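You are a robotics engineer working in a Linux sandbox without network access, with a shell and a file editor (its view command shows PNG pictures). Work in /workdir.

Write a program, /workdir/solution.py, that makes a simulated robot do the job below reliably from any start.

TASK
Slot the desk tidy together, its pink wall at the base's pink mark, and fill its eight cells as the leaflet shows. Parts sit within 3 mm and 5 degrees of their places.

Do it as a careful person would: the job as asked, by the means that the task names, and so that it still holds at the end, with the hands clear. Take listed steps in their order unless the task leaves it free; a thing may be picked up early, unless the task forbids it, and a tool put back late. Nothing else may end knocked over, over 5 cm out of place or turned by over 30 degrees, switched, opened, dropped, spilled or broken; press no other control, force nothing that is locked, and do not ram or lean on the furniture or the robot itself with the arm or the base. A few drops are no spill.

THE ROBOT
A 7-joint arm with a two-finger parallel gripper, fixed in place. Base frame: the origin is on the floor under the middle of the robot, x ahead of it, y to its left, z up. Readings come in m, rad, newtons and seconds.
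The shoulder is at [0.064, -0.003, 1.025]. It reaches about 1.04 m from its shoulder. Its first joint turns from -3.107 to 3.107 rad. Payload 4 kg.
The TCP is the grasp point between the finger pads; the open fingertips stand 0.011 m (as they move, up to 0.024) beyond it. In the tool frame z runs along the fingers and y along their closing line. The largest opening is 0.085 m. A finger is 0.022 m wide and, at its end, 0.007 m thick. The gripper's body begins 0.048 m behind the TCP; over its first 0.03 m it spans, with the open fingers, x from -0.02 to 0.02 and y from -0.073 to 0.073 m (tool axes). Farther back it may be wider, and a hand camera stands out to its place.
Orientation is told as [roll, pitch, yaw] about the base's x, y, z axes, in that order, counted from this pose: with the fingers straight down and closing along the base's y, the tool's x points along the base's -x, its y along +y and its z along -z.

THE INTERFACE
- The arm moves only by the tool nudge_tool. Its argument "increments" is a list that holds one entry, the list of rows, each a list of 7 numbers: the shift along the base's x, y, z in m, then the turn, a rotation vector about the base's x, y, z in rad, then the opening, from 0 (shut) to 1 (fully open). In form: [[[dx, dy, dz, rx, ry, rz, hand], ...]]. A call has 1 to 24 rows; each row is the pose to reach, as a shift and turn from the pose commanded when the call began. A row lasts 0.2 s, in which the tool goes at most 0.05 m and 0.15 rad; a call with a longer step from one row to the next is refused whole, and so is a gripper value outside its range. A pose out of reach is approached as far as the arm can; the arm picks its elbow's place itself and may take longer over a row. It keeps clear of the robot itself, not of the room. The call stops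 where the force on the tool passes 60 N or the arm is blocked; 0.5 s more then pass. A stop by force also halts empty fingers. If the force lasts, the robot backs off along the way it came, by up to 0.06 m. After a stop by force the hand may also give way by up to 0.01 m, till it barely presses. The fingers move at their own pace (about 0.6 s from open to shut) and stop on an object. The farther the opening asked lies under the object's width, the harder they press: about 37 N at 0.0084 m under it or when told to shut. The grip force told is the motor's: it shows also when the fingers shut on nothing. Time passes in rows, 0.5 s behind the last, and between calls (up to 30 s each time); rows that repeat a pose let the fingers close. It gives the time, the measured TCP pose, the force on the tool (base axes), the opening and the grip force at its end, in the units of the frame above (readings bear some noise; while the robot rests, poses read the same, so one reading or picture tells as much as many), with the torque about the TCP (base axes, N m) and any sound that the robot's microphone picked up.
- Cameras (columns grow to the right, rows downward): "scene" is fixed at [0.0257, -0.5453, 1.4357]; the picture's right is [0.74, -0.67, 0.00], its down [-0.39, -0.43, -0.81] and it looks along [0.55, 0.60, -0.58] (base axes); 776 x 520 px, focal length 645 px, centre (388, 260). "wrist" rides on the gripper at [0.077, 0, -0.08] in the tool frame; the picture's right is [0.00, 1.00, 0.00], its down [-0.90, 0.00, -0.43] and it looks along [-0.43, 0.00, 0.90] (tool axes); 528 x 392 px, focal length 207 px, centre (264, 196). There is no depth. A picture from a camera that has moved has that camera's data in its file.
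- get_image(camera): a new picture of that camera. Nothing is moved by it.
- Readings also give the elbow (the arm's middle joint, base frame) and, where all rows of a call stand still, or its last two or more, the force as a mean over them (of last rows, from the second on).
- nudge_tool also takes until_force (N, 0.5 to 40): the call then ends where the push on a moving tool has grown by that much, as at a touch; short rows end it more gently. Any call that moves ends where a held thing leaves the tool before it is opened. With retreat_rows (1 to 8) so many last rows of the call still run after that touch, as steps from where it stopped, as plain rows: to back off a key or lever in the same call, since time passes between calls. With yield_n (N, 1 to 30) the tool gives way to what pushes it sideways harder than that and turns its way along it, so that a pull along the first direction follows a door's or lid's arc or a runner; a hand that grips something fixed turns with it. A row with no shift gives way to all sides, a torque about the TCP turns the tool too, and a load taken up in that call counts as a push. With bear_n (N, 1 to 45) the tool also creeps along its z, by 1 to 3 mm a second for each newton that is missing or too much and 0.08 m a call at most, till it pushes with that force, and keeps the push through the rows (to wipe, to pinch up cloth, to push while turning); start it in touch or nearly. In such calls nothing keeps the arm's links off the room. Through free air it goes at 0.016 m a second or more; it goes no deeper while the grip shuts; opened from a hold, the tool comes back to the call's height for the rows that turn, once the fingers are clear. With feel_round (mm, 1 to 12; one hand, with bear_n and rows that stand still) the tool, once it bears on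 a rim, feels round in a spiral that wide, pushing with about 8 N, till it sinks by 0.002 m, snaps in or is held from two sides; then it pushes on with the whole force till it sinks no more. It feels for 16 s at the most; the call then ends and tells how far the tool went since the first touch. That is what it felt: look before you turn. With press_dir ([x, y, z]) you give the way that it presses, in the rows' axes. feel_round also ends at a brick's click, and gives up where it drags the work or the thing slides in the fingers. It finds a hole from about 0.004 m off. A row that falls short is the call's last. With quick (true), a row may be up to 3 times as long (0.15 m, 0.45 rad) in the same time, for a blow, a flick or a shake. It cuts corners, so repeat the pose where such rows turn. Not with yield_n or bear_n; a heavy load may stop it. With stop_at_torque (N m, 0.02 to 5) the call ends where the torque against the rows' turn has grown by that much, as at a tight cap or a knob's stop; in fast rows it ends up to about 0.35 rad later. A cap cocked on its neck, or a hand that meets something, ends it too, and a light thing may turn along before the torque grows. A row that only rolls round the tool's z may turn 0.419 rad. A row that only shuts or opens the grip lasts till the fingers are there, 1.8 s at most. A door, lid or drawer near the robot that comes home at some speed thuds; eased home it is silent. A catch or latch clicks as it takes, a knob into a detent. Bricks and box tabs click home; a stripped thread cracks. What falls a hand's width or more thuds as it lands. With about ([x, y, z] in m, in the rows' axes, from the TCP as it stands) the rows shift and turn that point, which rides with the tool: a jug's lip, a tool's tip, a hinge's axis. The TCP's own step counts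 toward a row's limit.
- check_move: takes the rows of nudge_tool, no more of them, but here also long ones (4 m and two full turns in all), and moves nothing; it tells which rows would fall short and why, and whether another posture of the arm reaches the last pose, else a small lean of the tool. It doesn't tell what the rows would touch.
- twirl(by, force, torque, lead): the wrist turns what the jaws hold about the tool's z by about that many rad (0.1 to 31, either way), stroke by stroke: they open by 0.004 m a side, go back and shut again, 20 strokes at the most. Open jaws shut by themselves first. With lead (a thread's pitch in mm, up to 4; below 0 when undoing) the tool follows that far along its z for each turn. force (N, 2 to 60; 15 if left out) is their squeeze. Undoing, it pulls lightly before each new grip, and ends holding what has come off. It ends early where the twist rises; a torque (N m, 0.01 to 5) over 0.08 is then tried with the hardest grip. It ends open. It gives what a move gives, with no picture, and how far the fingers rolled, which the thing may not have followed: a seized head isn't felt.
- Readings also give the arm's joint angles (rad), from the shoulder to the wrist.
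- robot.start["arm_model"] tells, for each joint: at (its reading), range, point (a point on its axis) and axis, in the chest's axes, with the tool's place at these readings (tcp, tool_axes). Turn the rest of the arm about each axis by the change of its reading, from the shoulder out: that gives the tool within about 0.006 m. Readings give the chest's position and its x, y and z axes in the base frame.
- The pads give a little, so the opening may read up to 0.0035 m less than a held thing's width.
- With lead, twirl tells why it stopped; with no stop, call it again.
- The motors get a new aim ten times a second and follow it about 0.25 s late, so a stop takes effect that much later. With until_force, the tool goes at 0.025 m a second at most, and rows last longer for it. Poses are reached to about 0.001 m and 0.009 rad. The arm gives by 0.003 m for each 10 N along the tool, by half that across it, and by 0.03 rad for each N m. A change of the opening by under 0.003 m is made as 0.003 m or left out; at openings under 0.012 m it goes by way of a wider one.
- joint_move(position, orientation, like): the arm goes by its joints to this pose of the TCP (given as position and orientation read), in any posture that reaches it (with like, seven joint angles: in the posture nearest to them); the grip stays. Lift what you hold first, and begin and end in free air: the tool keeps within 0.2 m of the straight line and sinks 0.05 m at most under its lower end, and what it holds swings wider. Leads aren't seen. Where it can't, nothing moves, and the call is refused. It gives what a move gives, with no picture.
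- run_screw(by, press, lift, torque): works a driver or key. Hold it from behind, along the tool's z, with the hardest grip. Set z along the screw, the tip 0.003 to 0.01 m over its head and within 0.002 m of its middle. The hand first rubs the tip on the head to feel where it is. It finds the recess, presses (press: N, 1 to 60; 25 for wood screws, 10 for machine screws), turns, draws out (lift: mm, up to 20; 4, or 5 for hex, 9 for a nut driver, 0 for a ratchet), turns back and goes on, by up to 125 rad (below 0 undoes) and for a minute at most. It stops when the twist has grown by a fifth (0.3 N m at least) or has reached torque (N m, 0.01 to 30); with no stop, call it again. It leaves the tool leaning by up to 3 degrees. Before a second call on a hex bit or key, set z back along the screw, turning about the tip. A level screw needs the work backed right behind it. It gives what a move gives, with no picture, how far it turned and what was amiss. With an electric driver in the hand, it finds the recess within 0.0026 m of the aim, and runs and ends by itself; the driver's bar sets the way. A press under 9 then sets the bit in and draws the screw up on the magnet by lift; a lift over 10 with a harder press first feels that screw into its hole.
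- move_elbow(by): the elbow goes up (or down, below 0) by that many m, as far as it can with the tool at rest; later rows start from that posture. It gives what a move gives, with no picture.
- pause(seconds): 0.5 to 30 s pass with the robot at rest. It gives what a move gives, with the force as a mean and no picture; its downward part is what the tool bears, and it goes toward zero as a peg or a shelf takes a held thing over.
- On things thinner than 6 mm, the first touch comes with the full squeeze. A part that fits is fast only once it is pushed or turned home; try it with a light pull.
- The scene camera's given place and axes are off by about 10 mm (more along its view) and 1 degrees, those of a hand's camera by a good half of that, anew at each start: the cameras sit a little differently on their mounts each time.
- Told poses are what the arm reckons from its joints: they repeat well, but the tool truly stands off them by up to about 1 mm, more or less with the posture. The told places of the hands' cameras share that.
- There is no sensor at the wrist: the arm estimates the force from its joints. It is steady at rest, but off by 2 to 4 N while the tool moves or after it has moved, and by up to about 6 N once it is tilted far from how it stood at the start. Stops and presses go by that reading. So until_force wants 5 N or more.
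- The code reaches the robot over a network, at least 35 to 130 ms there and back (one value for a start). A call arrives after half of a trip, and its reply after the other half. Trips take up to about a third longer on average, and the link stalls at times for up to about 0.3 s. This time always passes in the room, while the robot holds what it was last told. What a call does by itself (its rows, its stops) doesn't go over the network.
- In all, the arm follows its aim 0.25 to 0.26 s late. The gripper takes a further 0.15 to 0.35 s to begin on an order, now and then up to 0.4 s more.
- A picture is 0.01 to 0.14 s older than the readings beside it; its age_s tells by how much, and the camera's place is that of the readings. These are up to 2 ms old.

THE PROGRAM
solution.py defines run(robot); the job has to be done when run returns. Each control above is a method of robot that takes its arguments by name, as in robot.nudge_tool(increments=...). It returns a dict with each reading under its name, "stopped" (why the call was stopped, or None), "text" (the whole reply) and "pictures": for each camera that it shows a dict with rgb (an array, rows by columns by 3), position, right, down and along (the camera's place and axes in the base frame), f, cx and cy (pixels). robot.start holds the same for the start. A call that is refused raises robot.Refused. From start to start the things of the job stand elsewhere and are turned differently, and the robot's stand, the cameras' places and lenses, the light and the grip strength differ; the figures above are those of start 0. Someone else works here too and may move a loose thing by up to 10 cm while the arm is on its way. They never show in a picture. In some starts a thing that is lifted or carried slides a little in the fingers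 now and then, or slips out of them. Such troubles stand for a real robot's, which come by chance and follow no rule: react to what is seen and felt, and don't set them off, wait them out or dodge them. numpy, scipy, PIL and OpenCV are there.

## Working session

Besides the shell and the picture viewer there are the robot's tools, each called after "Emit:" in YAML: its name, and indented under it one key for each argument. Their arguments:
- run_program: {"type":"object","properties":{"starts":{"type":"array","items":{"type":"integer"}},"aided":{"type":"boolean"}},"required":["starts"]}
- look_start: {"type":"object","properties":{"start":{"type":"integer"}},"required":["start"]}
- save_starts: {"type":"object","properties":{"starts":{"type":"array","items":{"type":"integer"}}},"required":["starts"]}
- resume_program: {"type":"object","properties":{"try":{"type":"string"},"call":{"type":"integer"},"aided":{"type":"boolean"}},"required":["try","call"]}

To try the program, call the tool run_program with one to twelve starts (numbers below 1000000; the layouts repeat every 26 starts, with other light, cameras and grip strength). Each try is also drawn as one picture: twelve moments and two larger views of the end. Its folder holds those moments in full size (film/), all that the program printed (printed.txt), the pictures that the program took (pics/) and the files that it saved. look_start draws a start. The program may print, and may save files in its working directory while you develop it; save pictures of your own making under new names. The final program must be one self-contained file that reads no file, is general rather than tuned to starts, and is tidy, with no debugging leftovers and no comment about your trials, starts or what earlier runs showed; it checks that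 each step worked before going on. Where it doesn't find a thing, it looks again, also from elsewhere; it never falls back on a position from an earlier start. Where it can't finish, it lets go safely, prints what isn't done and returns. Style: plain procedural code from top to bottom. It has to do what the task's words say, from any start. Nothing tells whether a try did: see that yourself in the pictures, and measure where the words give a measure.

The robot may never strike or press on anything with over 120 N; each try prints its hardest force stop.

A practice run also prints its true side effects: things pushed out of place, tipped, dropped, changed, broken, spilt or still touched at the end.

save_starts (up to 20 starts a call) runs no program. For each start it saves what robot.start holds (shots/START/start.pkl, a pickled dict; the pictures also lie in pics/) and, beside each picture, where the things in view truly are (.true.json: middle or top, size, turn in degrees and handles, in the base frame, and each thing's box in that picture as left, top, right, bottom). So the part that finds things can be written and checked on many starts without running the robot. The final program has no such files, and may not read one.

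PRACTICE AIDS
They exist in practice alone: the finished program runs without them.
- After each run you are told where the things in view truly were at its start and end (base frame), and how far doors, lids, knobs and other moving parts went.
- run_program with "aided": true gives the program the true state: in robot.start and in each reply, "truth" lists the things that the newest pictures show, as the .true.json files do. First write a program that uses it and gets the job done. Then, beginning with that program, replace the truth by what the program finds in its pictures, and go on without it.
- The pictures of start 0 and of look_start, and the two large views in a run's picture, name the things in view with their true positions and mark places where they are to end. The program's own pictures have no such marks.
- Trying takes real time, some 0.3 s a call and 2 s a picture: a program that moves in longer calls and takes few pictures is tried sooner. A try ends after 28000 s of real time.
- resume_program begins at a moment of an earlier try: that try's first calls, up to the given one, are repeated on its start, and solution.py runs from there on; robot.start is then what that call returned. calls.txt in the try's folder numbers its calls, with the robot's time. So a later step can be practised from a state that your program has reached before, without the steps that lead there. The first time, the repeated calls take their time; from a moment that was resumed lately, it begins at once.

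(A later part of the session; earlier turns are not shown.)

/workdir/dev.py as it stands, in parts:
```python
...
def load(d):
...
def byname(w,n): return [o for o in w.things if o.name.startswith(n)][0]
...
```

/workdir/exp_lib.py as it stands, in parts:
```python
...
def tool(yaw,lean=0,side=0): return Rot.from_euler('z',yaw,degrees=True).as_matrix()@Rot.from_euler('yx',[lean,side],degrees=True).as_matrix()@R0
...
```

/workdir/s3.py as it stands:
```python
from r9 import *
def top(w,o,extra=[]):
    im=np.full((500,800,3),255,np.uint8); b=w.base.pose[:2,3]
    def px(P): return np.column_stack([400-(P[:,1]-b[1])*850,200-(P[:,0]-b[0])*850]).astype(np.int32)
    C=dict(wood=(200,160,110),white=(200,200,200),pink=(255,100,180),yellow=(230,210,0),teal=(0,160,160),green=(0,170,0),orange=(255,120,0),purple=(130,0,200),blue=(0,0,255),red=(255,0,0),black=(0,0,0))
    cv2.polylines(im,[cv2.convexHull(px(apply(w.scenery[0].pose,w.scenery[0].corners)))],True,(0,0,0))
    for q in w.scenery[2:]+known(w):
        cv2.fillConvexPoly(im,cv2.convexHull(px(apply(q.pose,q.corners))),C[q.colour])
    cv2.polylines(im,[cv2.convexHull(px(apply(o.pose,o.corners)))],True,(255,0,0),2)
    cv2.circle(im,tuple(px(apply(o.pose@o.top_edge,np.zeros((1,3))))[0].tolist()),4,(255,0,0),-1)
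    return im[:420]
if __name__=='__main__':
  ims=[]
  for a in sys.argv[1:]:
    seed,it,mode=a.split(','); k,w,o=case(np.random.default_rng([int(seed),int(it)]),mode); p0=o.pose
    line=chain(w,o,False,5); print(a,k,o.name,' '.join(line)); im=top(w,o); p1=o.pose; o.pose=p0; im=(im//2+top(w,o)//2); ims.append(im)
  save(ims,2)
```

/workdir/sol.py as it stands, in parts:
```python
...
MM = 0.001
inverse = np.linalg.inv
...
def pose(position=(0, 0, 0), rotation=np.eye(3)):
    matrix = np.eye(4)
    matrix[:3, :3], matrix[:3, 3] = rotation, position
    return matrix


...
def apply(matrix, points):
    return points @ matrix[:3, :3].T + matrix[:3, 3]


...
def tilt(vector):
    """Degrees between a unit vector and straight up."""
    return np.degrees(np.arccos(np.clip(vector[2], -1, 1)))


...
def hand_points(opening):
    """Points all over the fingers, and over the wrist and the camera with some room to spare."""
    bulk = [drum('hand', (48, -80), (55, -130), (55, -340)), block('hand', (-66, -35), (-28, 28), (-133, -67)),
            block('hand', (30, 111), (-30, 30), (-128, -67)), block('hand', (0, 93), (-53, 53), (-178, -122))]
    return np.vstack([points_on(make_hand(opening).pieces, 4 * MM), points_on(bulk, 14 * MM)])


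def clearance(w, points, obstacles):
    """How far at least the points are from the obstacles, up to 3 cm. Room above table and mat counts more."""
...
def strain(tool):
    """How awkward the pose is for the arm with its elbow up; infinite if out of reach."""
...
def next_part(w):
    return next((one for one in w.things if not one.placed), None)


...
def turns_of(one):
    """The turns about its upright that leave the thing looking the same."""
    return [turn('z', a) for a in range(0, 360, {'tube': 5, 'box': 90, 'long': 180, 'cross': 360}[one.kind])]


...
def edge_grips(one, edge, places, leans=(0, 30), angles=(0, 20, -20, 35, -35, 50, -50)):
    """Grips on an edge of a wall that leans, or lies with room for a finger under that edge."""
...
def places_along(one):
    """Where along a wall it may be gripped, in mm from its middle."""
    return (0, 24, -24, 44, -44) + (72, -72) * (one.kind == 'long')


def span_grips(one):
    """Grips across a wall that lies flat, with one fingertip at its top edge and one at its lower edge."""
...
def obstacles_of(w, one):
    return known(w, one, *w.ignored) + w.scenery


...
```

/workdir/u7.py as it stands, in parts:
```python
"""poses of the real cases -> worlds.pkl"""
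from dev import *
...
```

```bash
cd /workdir && cat > u9.py <<'E'
from s3 import *
W=pickle.load(open('worlds.pkl','rb'))
def show(w,o,grips,n=6):
    obs=obstacles_of(w,o); R=[]
    for g in grips:
        for t in turns_of(o):
            p=o.pose@t@g.reach
            if abs(p[2,1])>=0.8 or p[2,2]>=-0.45 or strain(p)==np.inf: continue
            H=apply(p,hand_points(g.opening)); c=[(round(clearance(w,H,[q])*1000,1),q.name) for q in obs]
            R.append((min(c),np.round(g.tool[:3,3]*1000),round(tilt(-p[:3,2])),round(g.opening*1000),round(g.cost,1)))
    for r in sorted(R,key=lambda r:-r[0][0])[:n]: print('  ',float(r[0][0]),r[0][1],*r[1:])
for i in map(int,sys.argv[1:]):
    w=W[i]; o=next_part(w); print(i,'edge'); show(w,o,edge_grips(o,o.top_edge,places_along(o)+(-54,))); print('span'); show(w,o,span_grips(o))
E
python u9.py 31 45
```

```text
31 edge
   -1.5 cross wall 4 [-45.   0.  51.] 9 29 5.0
   -1.7 cross wall 4 [40.  0. 73.] 9 29 5.0
   -1.8 cross wall 4 [-66.   0.  43.] 50 27 6.7
   -2.0 cross wall 4 [-66.   0.  43.] 42 28 7.2
   -2.4 cross wall 4 [-56.   0.  45.] 38 29 6.0
   -2.4 cross wall 4 [-55.  -0.  49.] 35 27 5.7
span
   -1.0 rack [ 0. 18. 26.] 36 71 1.0
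   -1.4 cross wall 4 [24.  5. 30.] 20 76 3.8
   -1.9 cross wall 4 [38. 14. 31.] 45 81 3.5
   -2.1 cross wall 4 [17. 15. 28.] 45 76 2.8
   -2.1 rack [-44.  20.  21.] 36 52 3.5
   -2.3 rack [-24.  19.  23.] 36 65 1.8
45 edge
   -1.5 cross wall 2 [-45.   0.  51.] 10 29 5.0
   -1.6 cross wall 2 [40.  0. 73.] 10 29 5.0
   -2.4 cross wall 2 [-55.  -0.  49.] 36 27 5.7
   -2.6 cross wall 2 [-14.   0.  56.] 43 28 2.2
   -2.6 cross wall 2 [21.  0. 68.] 36 27 1.7
   -2.6 cross wall 2 [-56.   0.  45.] 51 27 5.0
span
   -0.3 slope [44.  3. 32.] 20 81 4.5
   -0.5 cross wall 2 [38. 14. 31.] 45 81 3.5
   -1.0 cross wall 2 [24.  5. 30.] 20 76 3.8
   -1.4 rack [ 0. 18. 26.] 36 71 1.0
   -2.1 rack [17. 15. 28.] 45 76 2.8
   -2.1 cross wall 2 [44.  3. 32.] 20 73 5.5
```

```bash
cd /workdir && cat > u10.py <<'E'
from s3 import *
W=pickle.load(open('worlds.pkl','rb'))
for i,a,b in ((31,'cross wall 3','cross wall 4'),(45,'cross wall 1','cross wall 2'),(46,'cross wall 3','cross wall 4')):
    w=W[i]; o=byname(w,a); q=byname(w,b); T=inverse(q.pose)@o.pose
    print(i); 
    for x in (-60,-44,-20,0,30,60): print(x,'top',apply(T,np.array([[x,y,52+x/4] for y in (-3,3)])*MM).ravel()*1000,'foot',apply(T,np.array([x,0,0])*MM)*1000,'nb top',52+x/4)
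E
python u10.py
```

```text
31
-60 top [-54.08  18.61  35.8  -54.17  22.14  40.65] foot [-55.45  50.24  16.43] nb top 37.0
-44 top [-37.95  15.98  38.01 -38.03  19.51  42.86] foot [-39.46  50.84  16.28] nb top 41.0
-20 top [-13.75  12.03  41.31 -13.84  15.56  46.16] foot [-15.48  51.74  16.05] nb top 47.0
0 top [ 6.41  8.74 44.07  6.33 12.27 48.92] foot [ 4.51 52.48 15.86] nb top 52.0
30 top [36.66  3.8  48.2  36.57  7.34 53.05] foot [34.49 53.6  15.57] nb top 59.5
60 top [66.9  -1.13 52.34 66.82  2.4  57.18] foot [64.46 54.72 15.29] nb top 67.0
45
-60 top [-54.32  18.56  35.94 -54.47  22.08  40.8 ] foot [-55.41  50.27  16.66] nb top 37.0
-44 top [-38.22  15.92  38.36 -38.37  19.44  43.21] foot [-39.42  50.86  16.73] nb top 41.0
-20 top [-14.07  11.95  41.97 -14.22  15.47  46.83] foot [-15.44  51.75  16.83] nb top 47.0
0 top [ 6.05  8.65 44.99  5.9  12.16 49.85] foot [ 4.55 52.49 16.91] nb top 52.0
30 top [36.24  3.69 49.51 36.09  7.2  54.37] foot [34.52 53.6  17.03] nb top 59.5
60 top [66.43 -1.27 54.04 66.28  2.24 58.9 ] foot [64.5  54.71 17.16] nb top 67.0
46
-60 top [-57.13  20.43  36.46 -57.21  24.14  41.17] foot [-57.64  51.33  15.9 ] nb top 37.0
-44 top [-41.08  17.57  38.97 -41.16  21.29  43.68] foot [-41.64  51.61  15.93] nb top 41.0
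-20 top [-17.01  13.29  42.73 -17.08  17.    47.44] foot [-17.65  52.04  15.97] nb top 47.0
0 top [ 3.05  9.72 45.86  2.98 13.43 50.57] foot [ 2.35 52.4  16.01] nb top 52.0
30 top [33.14  4.36 50.56 33.07  8.08 55.28] foot [32.34 52.93 16.07] nb top 59.5
60 top [63.23 -0.99 55.27 63.16  2.73 59.98] foot [62.34 53.46 16.12] nb top 67.0
```

```bash
cd /workdir && cp -r src src_v5 && ls && wc -l src/* && cat src/a_shapes.py
```

```text
build.py
cal.pkl
cal0.py
cal1.py
cal2.py
cases.pkl
col.py
dev.py
e1.py
e2.py
e3.py
e4.py
e5.py
e6.py
ed.py
exp_lib.py
held.pkl
leaf.py
mont.py
o1.txt
o2.txt
p1.py
p2.py
p3.py
p4.py
pics
q1.py
q10.py
q11.py
q12.py
q2.py
q3.py
q4.py
q5.py
q6.py
q7.py
q8.py
q9.py
r1.py
r10.py
r2.py
r3.py
r4.py
r5.py
r6.py
r7.py
r8.py
r9.py
rect.py
runs
s1.py
s2.py
s3.py
s4.py
s5.py
shots
snap.py
snaps.pkl
sol.py
solution.py
src
src_v1
src_v2
src_v3
src_v4
src_v5
st.py
start0
t1.py
t2.py
t3.py
t4.py
t5.py
t6.py
t7.py
t8.py
tail.py
u1.py
u10.py
u2.py
u3.py
u4.py
u4b.py
u5.py
u6.py
u7.py
u8.py
u9.py
v
worlds.pkl
x_drag.py
x_drop.py
x_drop2.py
x_slip.py
x_stop.py
x_tol.py
x_walls.py
  252 src/a_shapes.py
  520 src/b_vision.py
  340 src/c_plan.py
  113 src/d_motion.py
  238 src/e_find.py
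  307 src/f_steps.py
 1770 total
"""Slots the desk tidy together and fills it as the leaflet shows, guided by the wrist camera.

Every thing is modelled as a few convex, coloured pieces. The same models serve to find the things in the
pictures and to keep the hand clear of them. Poses are 4 x 4 matrices in m, shapes are given in mm.
"""
import functools
import itertools
from types import SimpleNamespace

import cv2
import numpy as np
from scipy.ndimage import map_coordinates
from scipy.spatial import ConvexHull
from scipy.spatial.transform import Rotation

MM = 0.001
inverse = np.linalg.inv


# ---------------------------------------------------------------- poses

def pose(position=(0, 0, 0), rotation=np.eye(3)):
    matrix = np.eye(4)
    matrix[:3, :3], matrix[:3, 3] = rotation, position
    return matrix


def shift(x, y, z):
    return pose((x, y, z))


def turn(axis, degrees):
    c, s = np.cos(np.radians(degrees)), np.sin(np.radians(degrees))
    i, j = {'x': (1, 2), 'y': (2, 0), 'z': (0, 1)}[axis]
    matrix = np.eye(4)
    matrix[i, i], matrix[i, j], matrix[j, i], matrix[j, j] = c, -s, s, c
    return matrix


def twist(six):
    """The pose for a shift and a rotation vector."""
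    return pose(six[:3], Rotation.from_rotvec(six[3:]).as_matrix())


def untwist(matrix):
    return np.r_[matrix[:3, 3], Rotation.from_matrix(matrix[:3, :3]).as_rotvec()]


def about(point, motion):
    """The motion, made about the point instead of the origin."""
    return pose(point) @ motion @ pose(-point)


def is_near(first, second, distance, angle):
    miss = untwist(inverse(first) @ second)
    return np.linalg.norm(miss[:3]) < distance and np.linalg.norm(miss[3:]) < angle


def apply(matrix, points):
    return points @ matrix[:3, :3].T + matrix[:3, 3]


def unit(vectors):
    return vectors / (np.linalg.norm(vectors, axis=-1, keepdims=True) + 1e-12)


def heading(vector):
    return np.degrees(np.arctan2(vector[1], vector[0]))


def tilt(vector):
    """Degrees between a unit vector and straight up."""
    return np.degrees(np.arccos(np.clip(vector[2], -1, 1)))


def tool_pose(position, spin, lean=0, side=0):
    """Fingers down and the camera towards the heading spin; with lean the fingers point ahead of it."""
    return pose(position) @ turn('z', spin) @ turn('y', -lean) @ turn('x', 180 + side)


# ---------------------------------------------------------------- shapes

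def piece(colour, corners):
    corners = np.array(list(corners), float) * MM
    planes = np.unique(np.round(ConvexHull(corners).equations, 6), axis=0)
    return SimpleNamespace(colour=colour, corners=corners, planes=planes)


def block(colour, x, y, z):
    return piece(colour, itertools.product(x, y, z))


def drum(colour, *rings):
    """A round piece through rings of (radius, height)."""
    angles = np.linspace(0, 2 * np.pi, 24, endpoint=False)
    return piece(colour, [(r * np.cos(a), r * np.sin(a), z) for r, z in rings for a in angles])


def board(colour, outline):
    return piece(colour, [(x, y, z) for x, z in outline for y in (-3, 3)])


def thing(name, kind, colour, pieces, **more):
    corners = np.vstack([p.corners for p in pieces])
    middle = (corners.min(0) + corners.max(0)) / 2
    return SimpleNamespace(name=name, kind=kind, colour=colour, pieces=pieces, corners=corners, middle=middle,
                           radius=np.linalg.norm(corners - middle, axis=1).max(), top=corners[:, 2].max(),
                           planes=np.vstack([p.planes for p in pieces]),
                           firsts=np.cumsum([0] + [len(p.planes) for p in pieces[:-1]]),
                           hull=piece(colour, corners / MM).planes, is_wall=kind in ('long', 'cross'),
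                           pose=None, last_seen=None, seat=None, placed=False,
                           moves=0, seatings=0, presses=0, doubts=0, **more)


def make_base():
    """Origin in the middle of the top face, the pink mark towards -x."""
    slots = [block('hole', (x - 3.25, x + 3.25), (y - 12.4, y + 12.4), (0, 0.02))
             for x in (-48, 0, 48) for y in (-72, 72)]
    return thing('base', 'base', 'wood', [block('wood', (-68, 68), (-120, 120), (-15, 0)),
                                          block('pink', (-67.5, -60.5), (-30, 30), (0, 0.02))] + slots)


def make_wall(name, kind, colour, outlines, creases, top_edge):
    """The creases are the corners of its outline; the top edge's frame lies on the middle of that edge."""
    return thing(name, kind, colour, [board(colour, outline) for outline in outlines], width=6 * MM,
                 creases=np.array([(x, 0, z) for x, z in creases]) * MM, top_edge=top_edge)


def make_long_wall(colour, height):
    """Origin in the middle of the edge that rests on the base, x along the wall."""
    half = height / 2
    ends = [-108] + [x + side for x in (-96, -48, 0, 48, 96) for side in (-3.35, 3.35)] + [108]
    strip = [(-108, 0), (108, 0), (108, half), (-108, half)]
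    teeth = [[(a, half), (b, half), (b, height - 2.5), (b - 2.5, height), (a + 2.5, height), (a, height - 2.5)]
             for a, b in zip(ends[::2], ends[1::2])]
    tabs = [[(x - 12, 0), (x + 12, 0), (x + 12, -7.5), (x + 10.5, -9), (x - 10.5, -9), (x - 12, -7.5)]
            for x in (-72, 72)]
    creases = [corner for corner in sum(teeth, strip) if corner not in strip[2:]]
    return make_wall(colour + ' wall', 'long', colour, [strip] + teeth + tabs, creases, shift(0, 0, height * MM))


def make_cross_wall(number):
    """Origin in the middle of the lower edge, the tall end towards +x."""
    ends = [-60, -51.35, -44.65, -3.35, 3.35, 44.65, 51.35, 60]
    outlines = [[(a, foot), (b, foot), (b, 52 + b / 4), (a, 52 + a / 4)]
                for a, b, foot in zip(ends, ends[1:], (0, 20, 0, 26, 0, 32, 0))]
    return make_wall(f'cross wall {number}', 'cross', 'white', outlines, [(60, 0), (60, 67), (-60, 37), (-60, 0)],
                     shift(0, 0, 52 * MM) @ turn('y', -14))


def make_box(name, height):
    """Origin in the middle of the foot, as for all items."""
    colour = name.split()[0]
    ends = (0, 0.22 * height, 0.3 * height, height)
    pieces = [block(c, (-18, 18), (-18, 18), z) for c, z in zip((colour, 'white', colour), zip(ends, ends[1:]))]
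    return thing(name, 'box', colour, pieces, width=36 * MM, body=height * MM)


def make_tube(name, width, ends, spout=()):
    """A round item whose bands are by turns white and coloured; the last one is a little wider."""
    colour, r = name.split()[0], width / 2
    pieces = [drum('white', (r - 2, 0), (r - 0.5, 2), (r - 0.5, ends[0]))]
    for band, low, high in zip(itertools.cycle((colour, 'white')), ends, ends[1:]):
        radius = r if high == ends[-1] else r - 0.4
        pieces.append(drum(band, (radius, low), (radius, high)))
    pieces += [drum(colour, *rings) for rings in spout]
    return thing(name, 'tube', colour, pieces, width=width * MM, body=ends[-1] * MM)


def make_items():
    return [make_tube('green bottle', 36, (5.5, 15, 20, 80, 85), [((10.5, 85), (10.5, 102)), ((3.5, 102), (2, 115))]),
            make_box('orange box', 100),
            make_tube('purple tube', 36, (5.5, 15, 20, 75.5, 81, 100)),
            make_box('blue box', 94),
            make_tube('red pot', 36, (5.5, 10.5, 14.5, 49.3, 54.7, 72)),
            make_box('black box', 72),
            make_tube('yellow pot', 36, (5.5, 10.5, 14.5, 49.3, 54.7, 72)),
            make_tube('teal stick', 33, (5.5, 10.5, 14.5, 45.5, 51, 82))]


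def fingertip(opening):
    """How far the fingertips stand beyond the TCP."""
    return np.sqrt(0.0575 ** 2 - (opening / 2 - 0.0057) ** 2) - 0.033


def make_hand(opening):
    """The fingers and the hand in the tool frame, for an opening in m."""
    h, tip = opening / MM / 2, fingertip(opening) / MM
    knuckle = (55.5 + h * 0.153, -64 - h * 0.54)
    pieces = []
    for s in (-1, 1):
        pieces.append(block('hand', (-11, 11), (s * h, s * (h + 7)), (tip - 37.5, tip)))
        pieces.append(block('hand', (-7.5, 7.5), (s * h, s * (h + 13.5)), (tip - 40, tip - 6)))
        pieces.append(piece('hand', [(u, s * (h + y), tip - z) for x, y, z in (
            (7.5, 0, 37), (7.5, 13.5, 37), (13.5, 27, 45), (13.5, 32, 49), (13.5, 32, 58), (13.5, 0, 58))
            for u in (-x, x)]))
        for x, a, b in ((13.5, (h + 25, tip - 52), knuckle), (19.5, (h + 7.5, tip - 45), (13.2, -77.5))):
            pieces.append(piece('hand', [(u, s * (y + dy), z + dz) for u in (-x, x) for y, z in (a, b)
                                         for dy, dz in ((-7, 0), (7, 0), (0, -7), (0, 7))]))
    pieces.append(block('hand', (-30, 30), (-43, 43), (-90, -60)))
    return thing('hand', 'hand', 'hand', pieces)


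def points_on(pieces, spacing):
    """Points all over and through some pieces."""
    lines = np.vstack([np.linspace(a, b, int(np.linalg.norm(b - a) / spacing) + 2)
                       for part in pieces for a, b in itertools.combinations(part.corners, 2)])
    spread = np.unique(np.round(lines / spacing / 1.5), axis=0, return_index=True)[1]
    return np.vstack([part.corners for part in pieces] + [lines[spread]])


@functools.lru_cache
def hand_points(opening):
    """Points all over the fingers, and over the wrist and the camera with some room to spare."""
    bulk = [drum('hand', (48, -80), (55, -130), (55, -340)), block('hand', (-66, -35), (-28, 28), (-133, -67)),
            block('hand', (30, 111), (-30, 30), (-128, -67)), block('hand', (0, 93), (-53, 53), (-178, -122))]
    return np.vstack([points_on(make_hand(opening).pieces, 4 * MM), points_on(bulk, 14 * MM)])


def clearance(w, points, obstacles):
    """How far at least the points are from the obstacles, up to 3 cm. Room above table and mat counts more."""
    gap = min(0.03, 2.5 * (points[:, 2].min() - w.table))
    for one in obstacles:
        local = apply(inverse(one.pose), points)
        near = local[((local > one.corners.min(0) - gap) & (local < one.corners.max(0) + gap)).all(1)]
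        if len(near):
            outside = (near @ one.hull[:, :3].T + one.hull[:, 3]).max(1).min()
            gap = min(gap, 2.5 * outside if one.kind == 'mat' else outside)
        if gap < 0:
            break
    return gap


def cast(things, origin, rays):
    """For each unit ray: how far it goes, and the colour that it meets first."""
    depth, colours = np.full(len(rays), np.inf), np.full(len(rays), '', object)
    for one in things:
        centre = apply(one.pose, one.middle) - origin
        near = np.flatnonzero(centre @ centre - (rays @ centre) ** 2 < one.radius ** 2)
        if not len(near):
            continue
        height = one.planes[:, :3] @ apply(inverse(one.pose), origin) + one.planes[:, 3]
        rate = rays[near] @ (one.pose[:3, :3] @ one.planes[:, :3].T) + 1e-12
        crossing = -height / rate
        enter = np.maximum.reduceat(np.where(rate < 0, crossing, 0), one.firsts, axis=1)
        leave = np.minimum.reduceat(np.where(rate > 0, crossing, np.inf), one.firsts, axis=1)
        enter[enter >= leave] = np.inf
        first, hit = enter.argmin(1), enter.min(1)
        nearer = hit < depth[near]
        depth[near[nearer]] = hit[nearer]
        colours[near[nearer]] = np.array([p.colour for p in one.pieces], object)[first[nearer]]
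    return depth, colours
```

```bash
cd /workdir && cat src/c_plan.py
```

```text
# ---------------------------------------------------------------- planning grips

SHOULDER, UPPER_ARM, FOREARM, WRIST = np.array([0.06, 0, 1.025]), 0.4208, 0.3143, 0.31
LONGEST_SPAN = 0.728
FULL_OPENING = 0.085
TALLEST = 0.115


def wrist_of(tool):
    return tool[:3, 3] - WRIST * tool[:3, 2] - SHOULDER


def to_numbers(tool):
    """Position, swing from upright, and the spin counted so that it never passes the last joint's stop."""
    swing = unit(np.cross((0, 0, -1), tool[:3, 2])) * np.radians(tilt(-tool[:3, 2]))
    spin, bearing = heading(Rotation.from_rotvec(-swing).apply(tool[:3, 0])), heading(wrist_of(tool))
    return np.r_[tool[:3, 3], swing[:2], np.radians(bearing + (spin - bearing + 180) % 360 - 180)]


def from_numbers(numbers):
    return twist(np.r_[numbers[:5], 0]) @ tool_pose((0, 0, 0), np.degrees(numbers[5]))


def strain(tool):
    """How awkward the pose is for the arm with its elbow up; infinite if out of reach."""
    wrist = wrist_of(tool)
    span = np.linalg.norm(wrist)
    if not 0.275 < span <= LONGEST_SPAN or wrist[0] < 0.1:
        return np.inf
    across = unit(np.cross((0, 0, 1), wrist))
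    dip = np.arccos((FOREARM ** 2 + span ** 2 - UPPER_ARM ** 2) / (2 * FOREARM * span))
    forearm = unit(wrist) * np.cos(dip) + np.cross(across, unit(wrist)) * np.sin(dip)
    bend = np.degrees(np.arccos(forearm @ tool[:3, 2]))
    hinge = unit(np.cross(forearm, tool[:3, 2]))
    roll = abs(np.degrees(np.arctan2(hinge @ tool[:3, 0], -hinge @ tool[:3, 1])))
    spin = abs(np.degrees(to_numbers(tool)[5]) - heading(wrist))
    if not 18 < bend < 110 or max(roll, spin) > 150 or hinge @ across < -0.55:
        return np.inf
    return (roll / 150) ** 2 + ramp(span, 0.7, LONGEST_SPAN) + ramp(span, 0.32, 0.275) + ramp(bend, 30, 18)


def drawn_in(tool):
    """The pose, shifted towards the robot if the arm is too short for it."""
    wrist = wrist_of(tool)
    excess = np.linalg.norm(wrist[:2]) - np.sqrt(LONGEST_SPAN ** 2 - wrist[2] ** 2) + 1e-6
    return shift(*(-max(excess, 0) * unit(wrist[:2])), 0) @ tool


def known(w, *without):
    return [one for one in w.things if one.pose is not None and not any(one is o for o in without)]


def next_part(w):
    return next((one for one in w.things if not one.placed), None)


def ceiling(w):
    """The height above which the hand and its load pass over everything, even if a wall swings down in the grip."""
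    tops = [apply(one.pose, one.corners)[:, 2].max() for one in known(w, w.held)]
    may_swing = w.held and w.held.is_wall and abs(w.grip[0, 3]) > 0.01
    return max([w.mat + TALLEST] + tops) + (0.074 if may_swing else 0.014)


def lowest(tool, load):
    """The lowest point of the hand and of the load, which is given in the tool's frame."""
    return apply(tool, np.vstack([hand_points(0.02), load]))[:, 2].min()


def raised(w, tool, load=np.zeros((0, 3))):
    return drawn_in(shift(0, 0, max(0, ceiling(w) - lowest(tool, load))) @ tool)


def standing(one):
    return tilt(one.pose[:3, 2]) < 30


def turns_of(one):
    """The turns about its upright that leave the thing looking the same."""
    return [turn('z', a) for a in range(0, 360, {'tube': 5, 'box': 90, 'long': 180, 'cross': 360}[one.kind])]


def level(one):
    """Rolls the model of a lying tube about its axis so that its y is level."""
    if one.kind == 'tube' and not standing(one):
        one.pose = one.pose @ turn('z', heading(one.pose[2, :2]))


def make_grip(cost, tool, width, room=0.02, tipped=np.eye(4)):
    """A way to hold a thing. The tool's pose is in the thing's frame; the closing fingers may tip the thing first."""
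    return SimpleNamespace(cost=cost, tool=tool, reach=tipped @ tool, width=width,
                           opening=min(round(width + room, 3), FULL_OPENING))


def upright_grips(one):
    """Grips from above, with which the thing can be put in its place."""
    if one.kind == 'long':
        return [make_grip((x / 24) ** 2 + lean / 40 + (27 - depth) / 12,
                          tool_pose((x * MM, 0, one.top + (24.5 - depth - lean / 20) * MM), 0, lean), one.width)
                for x in (0, -24, 24, -48) for lean in (0, 15, 30, 40, 50) for depth in (27, 19)]
    if one.kind == 'cross':
        return [make_grip(cost + lean / 20, tool_pose((x * MM, 0, z * MM), spin, lean), one.width)
                for x, z, cost in ((5.5, 60, 0), (21, 56, 4), (24, 57, 4), (27, 58, 4), (-24, 45, 5))
                for spin in (0, 180) for lean in (0, 10, 17, 24, 30)]
    back = shift(0, 0, 8 * MM - fingertip(one.width))
    return [make_grip((32 - depth) / 12 + abs(lean) / 12 + cost,
                      tool_pose((0, 0, one.body - (depth - 8) * MM), 0, lean) @ back, one.width, room)
            for depth in (32, 27, 22, 18, 15) for lean in (0, 12, -12, 24, -24)
            for room, cost in ((0.02, 0), (0.008, 3), (0.005, 8))]


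def side_grips(one, leans, shares=(0.65, 0.5, 0.8)):
    """Grips on an item that lies, at some shares of its height."""
    return [make_grip(k / 4 + (14 - depth) / 6 + abs(share - 0.6) * 3,
                      tool_pose((0, 0, share * one.body), 0, lean) @ shift(0, 0, depth * MM - fingertip(one.width)),
                      one.width)
            for k, lean in enumerate(leans) for depth in (13, 9, 6) for share in shares]


def edge_grips(one, edge, places, leans=(0, 30), angles=(0, 20, -20, 35, -35, 50, -50)):
    """Grips on an edge of a wall that leans, or lies with room for a finger under that edge."""
    grips = []
    for x, spin, lean, angle in itertools.product(places, (0, 180), leans, angles):
        hinge = edge @ shift(x * MM, 0, -9.5 * MM)
        tool = hinge @ tool_pose((0, 0, -4.5 * MM), spin, lean) @ shift(0, 0, -fingertip(one.width))
        grips.append(make_grip((x / 24) ** 2 + lean / 30 + abs(angle) / 30, tool, one.width, 0.02 + abs(angle) / 15000,
                               hinge @ turn('x', angle) @ inverse(hinge)))
    return grips


def places_along(one):
    """Where along a wall it may be gripped, in mm from its middle."""
    return (0, 24, -24, 44, -44) + (72, -72) * (one.kind == 'long')


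def span_grips(one):
    """Grips across a wall that lies flat, with one fingertip at its top edge and one at its lower edge."""
    grips, slope = [], np.degrees(np.arcsin(one.top_edge[2, 0]))
    slants = ((0, 0), (25, 0), (-25, 0), (0, 16), (0, -16), (25, 16), (25, -16), (-25, 16), (-25, -16))
    for x, face, spin, (lean, side), room in itertools.product(places_along(one), (90, -90), (0, 180), slants,
                                                               (0.016, 0.008)):
        tab = 9 * MM * (abs(x) == 72)
        top, width = (apply(one.top_edge, np.array([(x + dx) * MM, 0, 0]))[2] + tab for dx in (0, 11))
        middle = shift(x * MM, 0, top / 2 - tab) @ turn('y', -slope / 2) @ turn('x', face)
        depth = 2.5 * MM + np.sin(np.radians(abs(side))) * (width / 2 + 0.01)
        tool = middle @ tool_pose((0, 0, 0), spin, lean, side) @ shift(0, 0, depth - fingertip(width))
        grips.append(make_grip(abs(x) / 30 + abs(lean) / 25 + abs(side) / 8 + 0.016 / room, tool, width, room))
    return grips


def short_of_seat(one, tool):
    """How far above its seat a cross wall has to be let go if the fingers would meet the middle long wall."""
    fingers = apply(tool, hand_points(0.006))
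    return max(0, 0.0535 - fingers[np.abs(fingers[:, 0]) < 0.004, 2].min(initial=1)) if one.kind == 'cross' else 0


def slight_opening(one):
    return round(one.width + (0.01 if one.is_wall else 0.005), 3)


def best_station(w, one, poses, tool, opening, obstacles, wanted):
    """Of some poses of the thing, each with a cost, the one that suits this pose of the tool best: (cost, pose)."""
    best, load = (np.inf, None), apply(inverse(tool), one.corners)
    usable = [(cost + 3 * abs((p @ tool)[2, 1]) + strain(p @ tool), p) for cost, p in poses
              if abs((p @ tool)[2, 1]) < 0.8 and (p @ tool)[2, 2] < -0.45]
    for cost, p in sorted(usable, key=lambda u: u[0]):
        if cost >= best[0]:
            break
        gap = clearance(w, apply(p @ tool, hand_points(opening)), obstacles)
        if gap > 0.3 * wanted:
            cost += 4 * ramp(gap, wanted, 0.3 * wanted) ** 2 + strain(shift(0, 0, 0.04) @ p @ tool) / 2
            cost += strain(raised(w, p @ tool, load)) / 2
            best = min(best, (cost, p), key=lambda b: b[0])
    return best


def obstacles_of(w, one):
    return known(w, one, *w.ignored) + w.scenery


def imagine(w, **changes):
    return SimpleNamespace(**{**vars(w), **changes})


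def plan(w, one, grips, goals, seating=False):
    """The best way to take the thing to one of the goals, or None."""
    level(one)
    obstacles, least, way = obstacles_of(w, one), np.inf, None
    starts = [(0, one.pose @ t) for t in turns_of(one)]
    for grip in sorted(grips, key=lambda g: g.cost):
        if grip.cost >= least or not goals:
            break
        wanted = 0.009 if grip.opening > slight_opening(one) else 0.004
        effort, start = best_station(w, one, starts, grip.reach, grip.opening, obstacles, wanted)
        if grip.cost + effort < least:
            if seating:
                short = short_of_seat(one, grip.tool)
                tool = shift(0, 0, short + 0.004 * bool(short)) @ grip.tool
                more, goal = best_station(w, one, goals, tool, slight_opening(one), obstacles, 0.005)
            else:
                more, goal = best_station(w, one, goals, grip.tool, grip.opening, obstacles, 0.012)
            if grip.cost + effort + more < least:
                least = grip.cost + effort + more
                way = SimpleNamespace(start=start, grip=grip, goal=goal, seating=seating)
    return way


def seats_of(w, one):
    return [(0, w.base.pose @ one.seat @ t) for t in turns_of(one)]


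def room_around(things, clouds=()):
    """A map of the table that tells how far each spot is from the things and from some clouds of points."""
    bare = np.ones(GRID.shape[:2], np.uint8)
    for points in [apply(one.pose, one.corners) for one in things] + list(clouds):
        cv2.fillConvexPoly(bare, cv2.convexHull(cells_of(points)), 0)
    return cv2.distanceTransform(bare, cv2.DIST_L2, 5) * CELL


def mat_places(w, one, rest, yaws=range(0, 360, 30)):
    """Poses, each with a cost, in which the thing has room on the mat when it rests so."""
    waiting = [o for o in known(w, one) if o is next_part(w) or (o.is_wall and not o.placed)]
    room = np.minimum(room_around(known(w, one) + w.scenery[2:], w.reserved), room_around(waiting) - 0.02)
    room *= beyond_mat(w, GRID) < -0.008
    rest = rest @ pose(-one.middle)
    rest, places = shift(0, 0, w.mat - apply(rest, one.corners)[:, 2].min()) @ rest, []
    for yaw in yaws:
        shape = stamp([one.corners], turn('z', yaw) @ rest, 2 * int(one.radius / CELL) + 3) > 0
        gaps = cv2.erode(room, shape.astype(np.uint8))[::14, ::14]
        for spot, gap in zip(GRID[::14, ::14][gaps > 0.015], gaps[gaps > 0.015]):
            cost = 3 * ramp(gap, 0.07, 0.015) + 2 * np.linalg.norm(spot - one.pose[:2, 3])
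            places.append((cost, shift(*spot, 0) @ turn('z', yaw) @ rest))
    return places


def rack_places(w, one):
    """Poses, each with a cost, in which a wall lies flat on a rack and its top edge juts out."""
    balance = np.array([0.005, 0, 0.027]) if one.kind == 'cross' else np.array([0, 0, 0.5 * one.top - 0.004])
    body, others, places = points_on(one.pieces, 8 * MM), known(w, one, *w.ignored), []
    for rack, x, yaw, face in itertools.product(w.scenery[2:], (0, -0.034, 0.034), range(0, 360, 90), (90, -90)):
        place = rack.pose @ shift(x, 0, rack.top + one.width / 2) @ turn('z', yaw) @ turn('x', face) @ pose(-balance)
        if clearance(w, apply(place, body), others) > 0.008:
            places.append((np.linalg.norm(place[:3, 3] - one.pose[:3, 3]), place))
    return places


def onward(w, one, places, grips):
    """The places from which the thing can be taken on with one of the grips, with what that costs."""
    scenes = [(0, obstacles_of(w, one))]
    if one.is_wall:
        scenes.append((8, [o for o in known(w, one) if o.is_wall or o.placed] + w.scenery))
    rated = [(min(extra + best_station(w, one, [place], g.reach, g.opening, obstacles, 0.012)[0]
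                  for g in grips for extra, obstacles in scenes), place[1]) for place in places]
    return [place for place in rated if place[0] < np.inf]


def plan_seat(w, one):
    """A plan to put the standing part in its seat."""
    return plan(w, one, upright_grips(one), seats_of(w, one), seating=True) if standing(one) else None


def plan_stand(w, one):
    """A plan to set the thing upright on the bare mat, a wall about the way round that it goes in."""
    if one.is_wall:
        grips = (upright_grips(one) if standing(one) else []) + edge_grips(one, one.top_edge, places_along(one))
        return plan(w, one, grips, mat_places(w, one, np.eye(4), range(-90, 91 if one.kind == 'cross' else 270, 30)))
    grips = upright_grips(one) if standing(one) else side_grips(one, (-45, -55, -37))
    return plan(w, one, grips, mat_places(w, one, np.eye(4)))


def plan_lay_item(w, one):
    """A plan to lay the item on the mat so that it can be set upright from there."""
    grips = side_grips(one, (90, -90, 105, -105, 75, -75, 120, -120, 135, -135), (0.65, 0.5, 0.8, 0.25))
    places = [(cost, p @ turn('z', a)) for cost, p in mat_places(w, one, turn('y', 90)) for a in (0, 180)]
    then = [SimpleNamespace(reach=turn('z', a) @ g.reach, opening=g.opening)
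            for g in side_grips(one, [-45])[3:4] for a in (0, 180)]
    return plan(w, one, grips, onward(imagine(w, scenery=w.scenery[1:]), one, places, then))


def plan_lay_wall(w, one):
    """A plan to lay the wall on a rack so that it can be set upright from there."""
    places = onward(w, one, rack_places(w, one), edge_grips(one, one.top_edge, [0], [0], (50, -50)))
    slanted = [(cost + 2, shift(0, 0, 0.003) @ place @ about(one.middle, turn('x', angle)))
               for cost, place in places for angle in (-16, 16)]
    return plan(w, one, span_grips(one), places + slanted)


def plan_topple(w, one):
    """A plan to take a wall by its lower edge, which points up, and let it lie down on the mat."""
    grips = edge_grips(one, turn('x', 180), places_along(one)[:5])
    grips += edge_grips(one, shift(0, 0, -9 * MM) @ turn('x', 180), places_along(one)[5:])
    return plan(w, one, grips, mat_places(w, one, turn('x', 142)))


def plan_aside(w, one):
    return plan_stand(w, one) or (None if one.is_wall else plan_lay_item(w, one))


def plan_item(w, one):
    return plan_seat(w, one) or (plan_stand if standing(one) else plan_aside)(w, one)


def in_the_way(w, one, planner):
    """Loose things without which the planner finds a way, each with the spaces that this way needs."""
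    loose = sorted((o for o in known(w, one) if not o.placed),
                   key=lambda o: clearance(w, apply(o.pose, o.middle)[None], [one])
                   + 0.1 * np.linalg.norm(o.pose[:3, 3] - one.pose[:3, 3]))
    if not planner(imagine(w, ignored=loose), one):
        return
    items, walls = [o for o in loose if not o.is_wall], [o for o in loose if o.is_wall]
    for ignored in [[o] for o in items[:4]] + [items] + [[o] + items for o in walls[:2]] + [loose]:
        way = planner(imagine(w, ignored=ignored), one)
        if way:
            spaces = [apply(tool, hand_points(way.grip.opening))
                      for tool in (way.start @ way.grip.reach, way.goal @ way.grip.tool)]
            spaces = [points[points[:, 2] < w.mat + TALLEST] for points in spaces]
            spaces.append(apply(way.goal, points_on(one.pieces, 8 * MM)))
            needed = min(0.008, clearance(w, np.vstack(spaces), []))
            yield from ((other, spaces) for other in ignored if clearance(w, np.vstack(spaces), [other]) < needed)


def plan_clearing(w, one, planner, depth=2):
    """A plan for the thing, or else one to clear another out of its way: (thing, plan or None)."""
    way = planner(w, one)
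    for other, spaces in in_the_way(w, one, planner) if depth and not way else []:
        cleared = plan_clearing(imagine(w, reserved=w.reserved + spaces), other, plan_aside, depth - 1)
        if cleared[1]:
            return cleared
    return one, way


def plan_next(w, one):
    """The next move that brings the part nearer to its seat. The awkward ways wait until it has been seen well."""
    planners = [plan_seat, plan_stand, plan_lay_wall, plan_topple] if one.is_wall else [plan_item]
    for planner in planners if one.moves > 1 else planners[:1]:
        moved, way = plan_clearing(w, one, planner)
        if way:
            return moved, way
    return one, None
```

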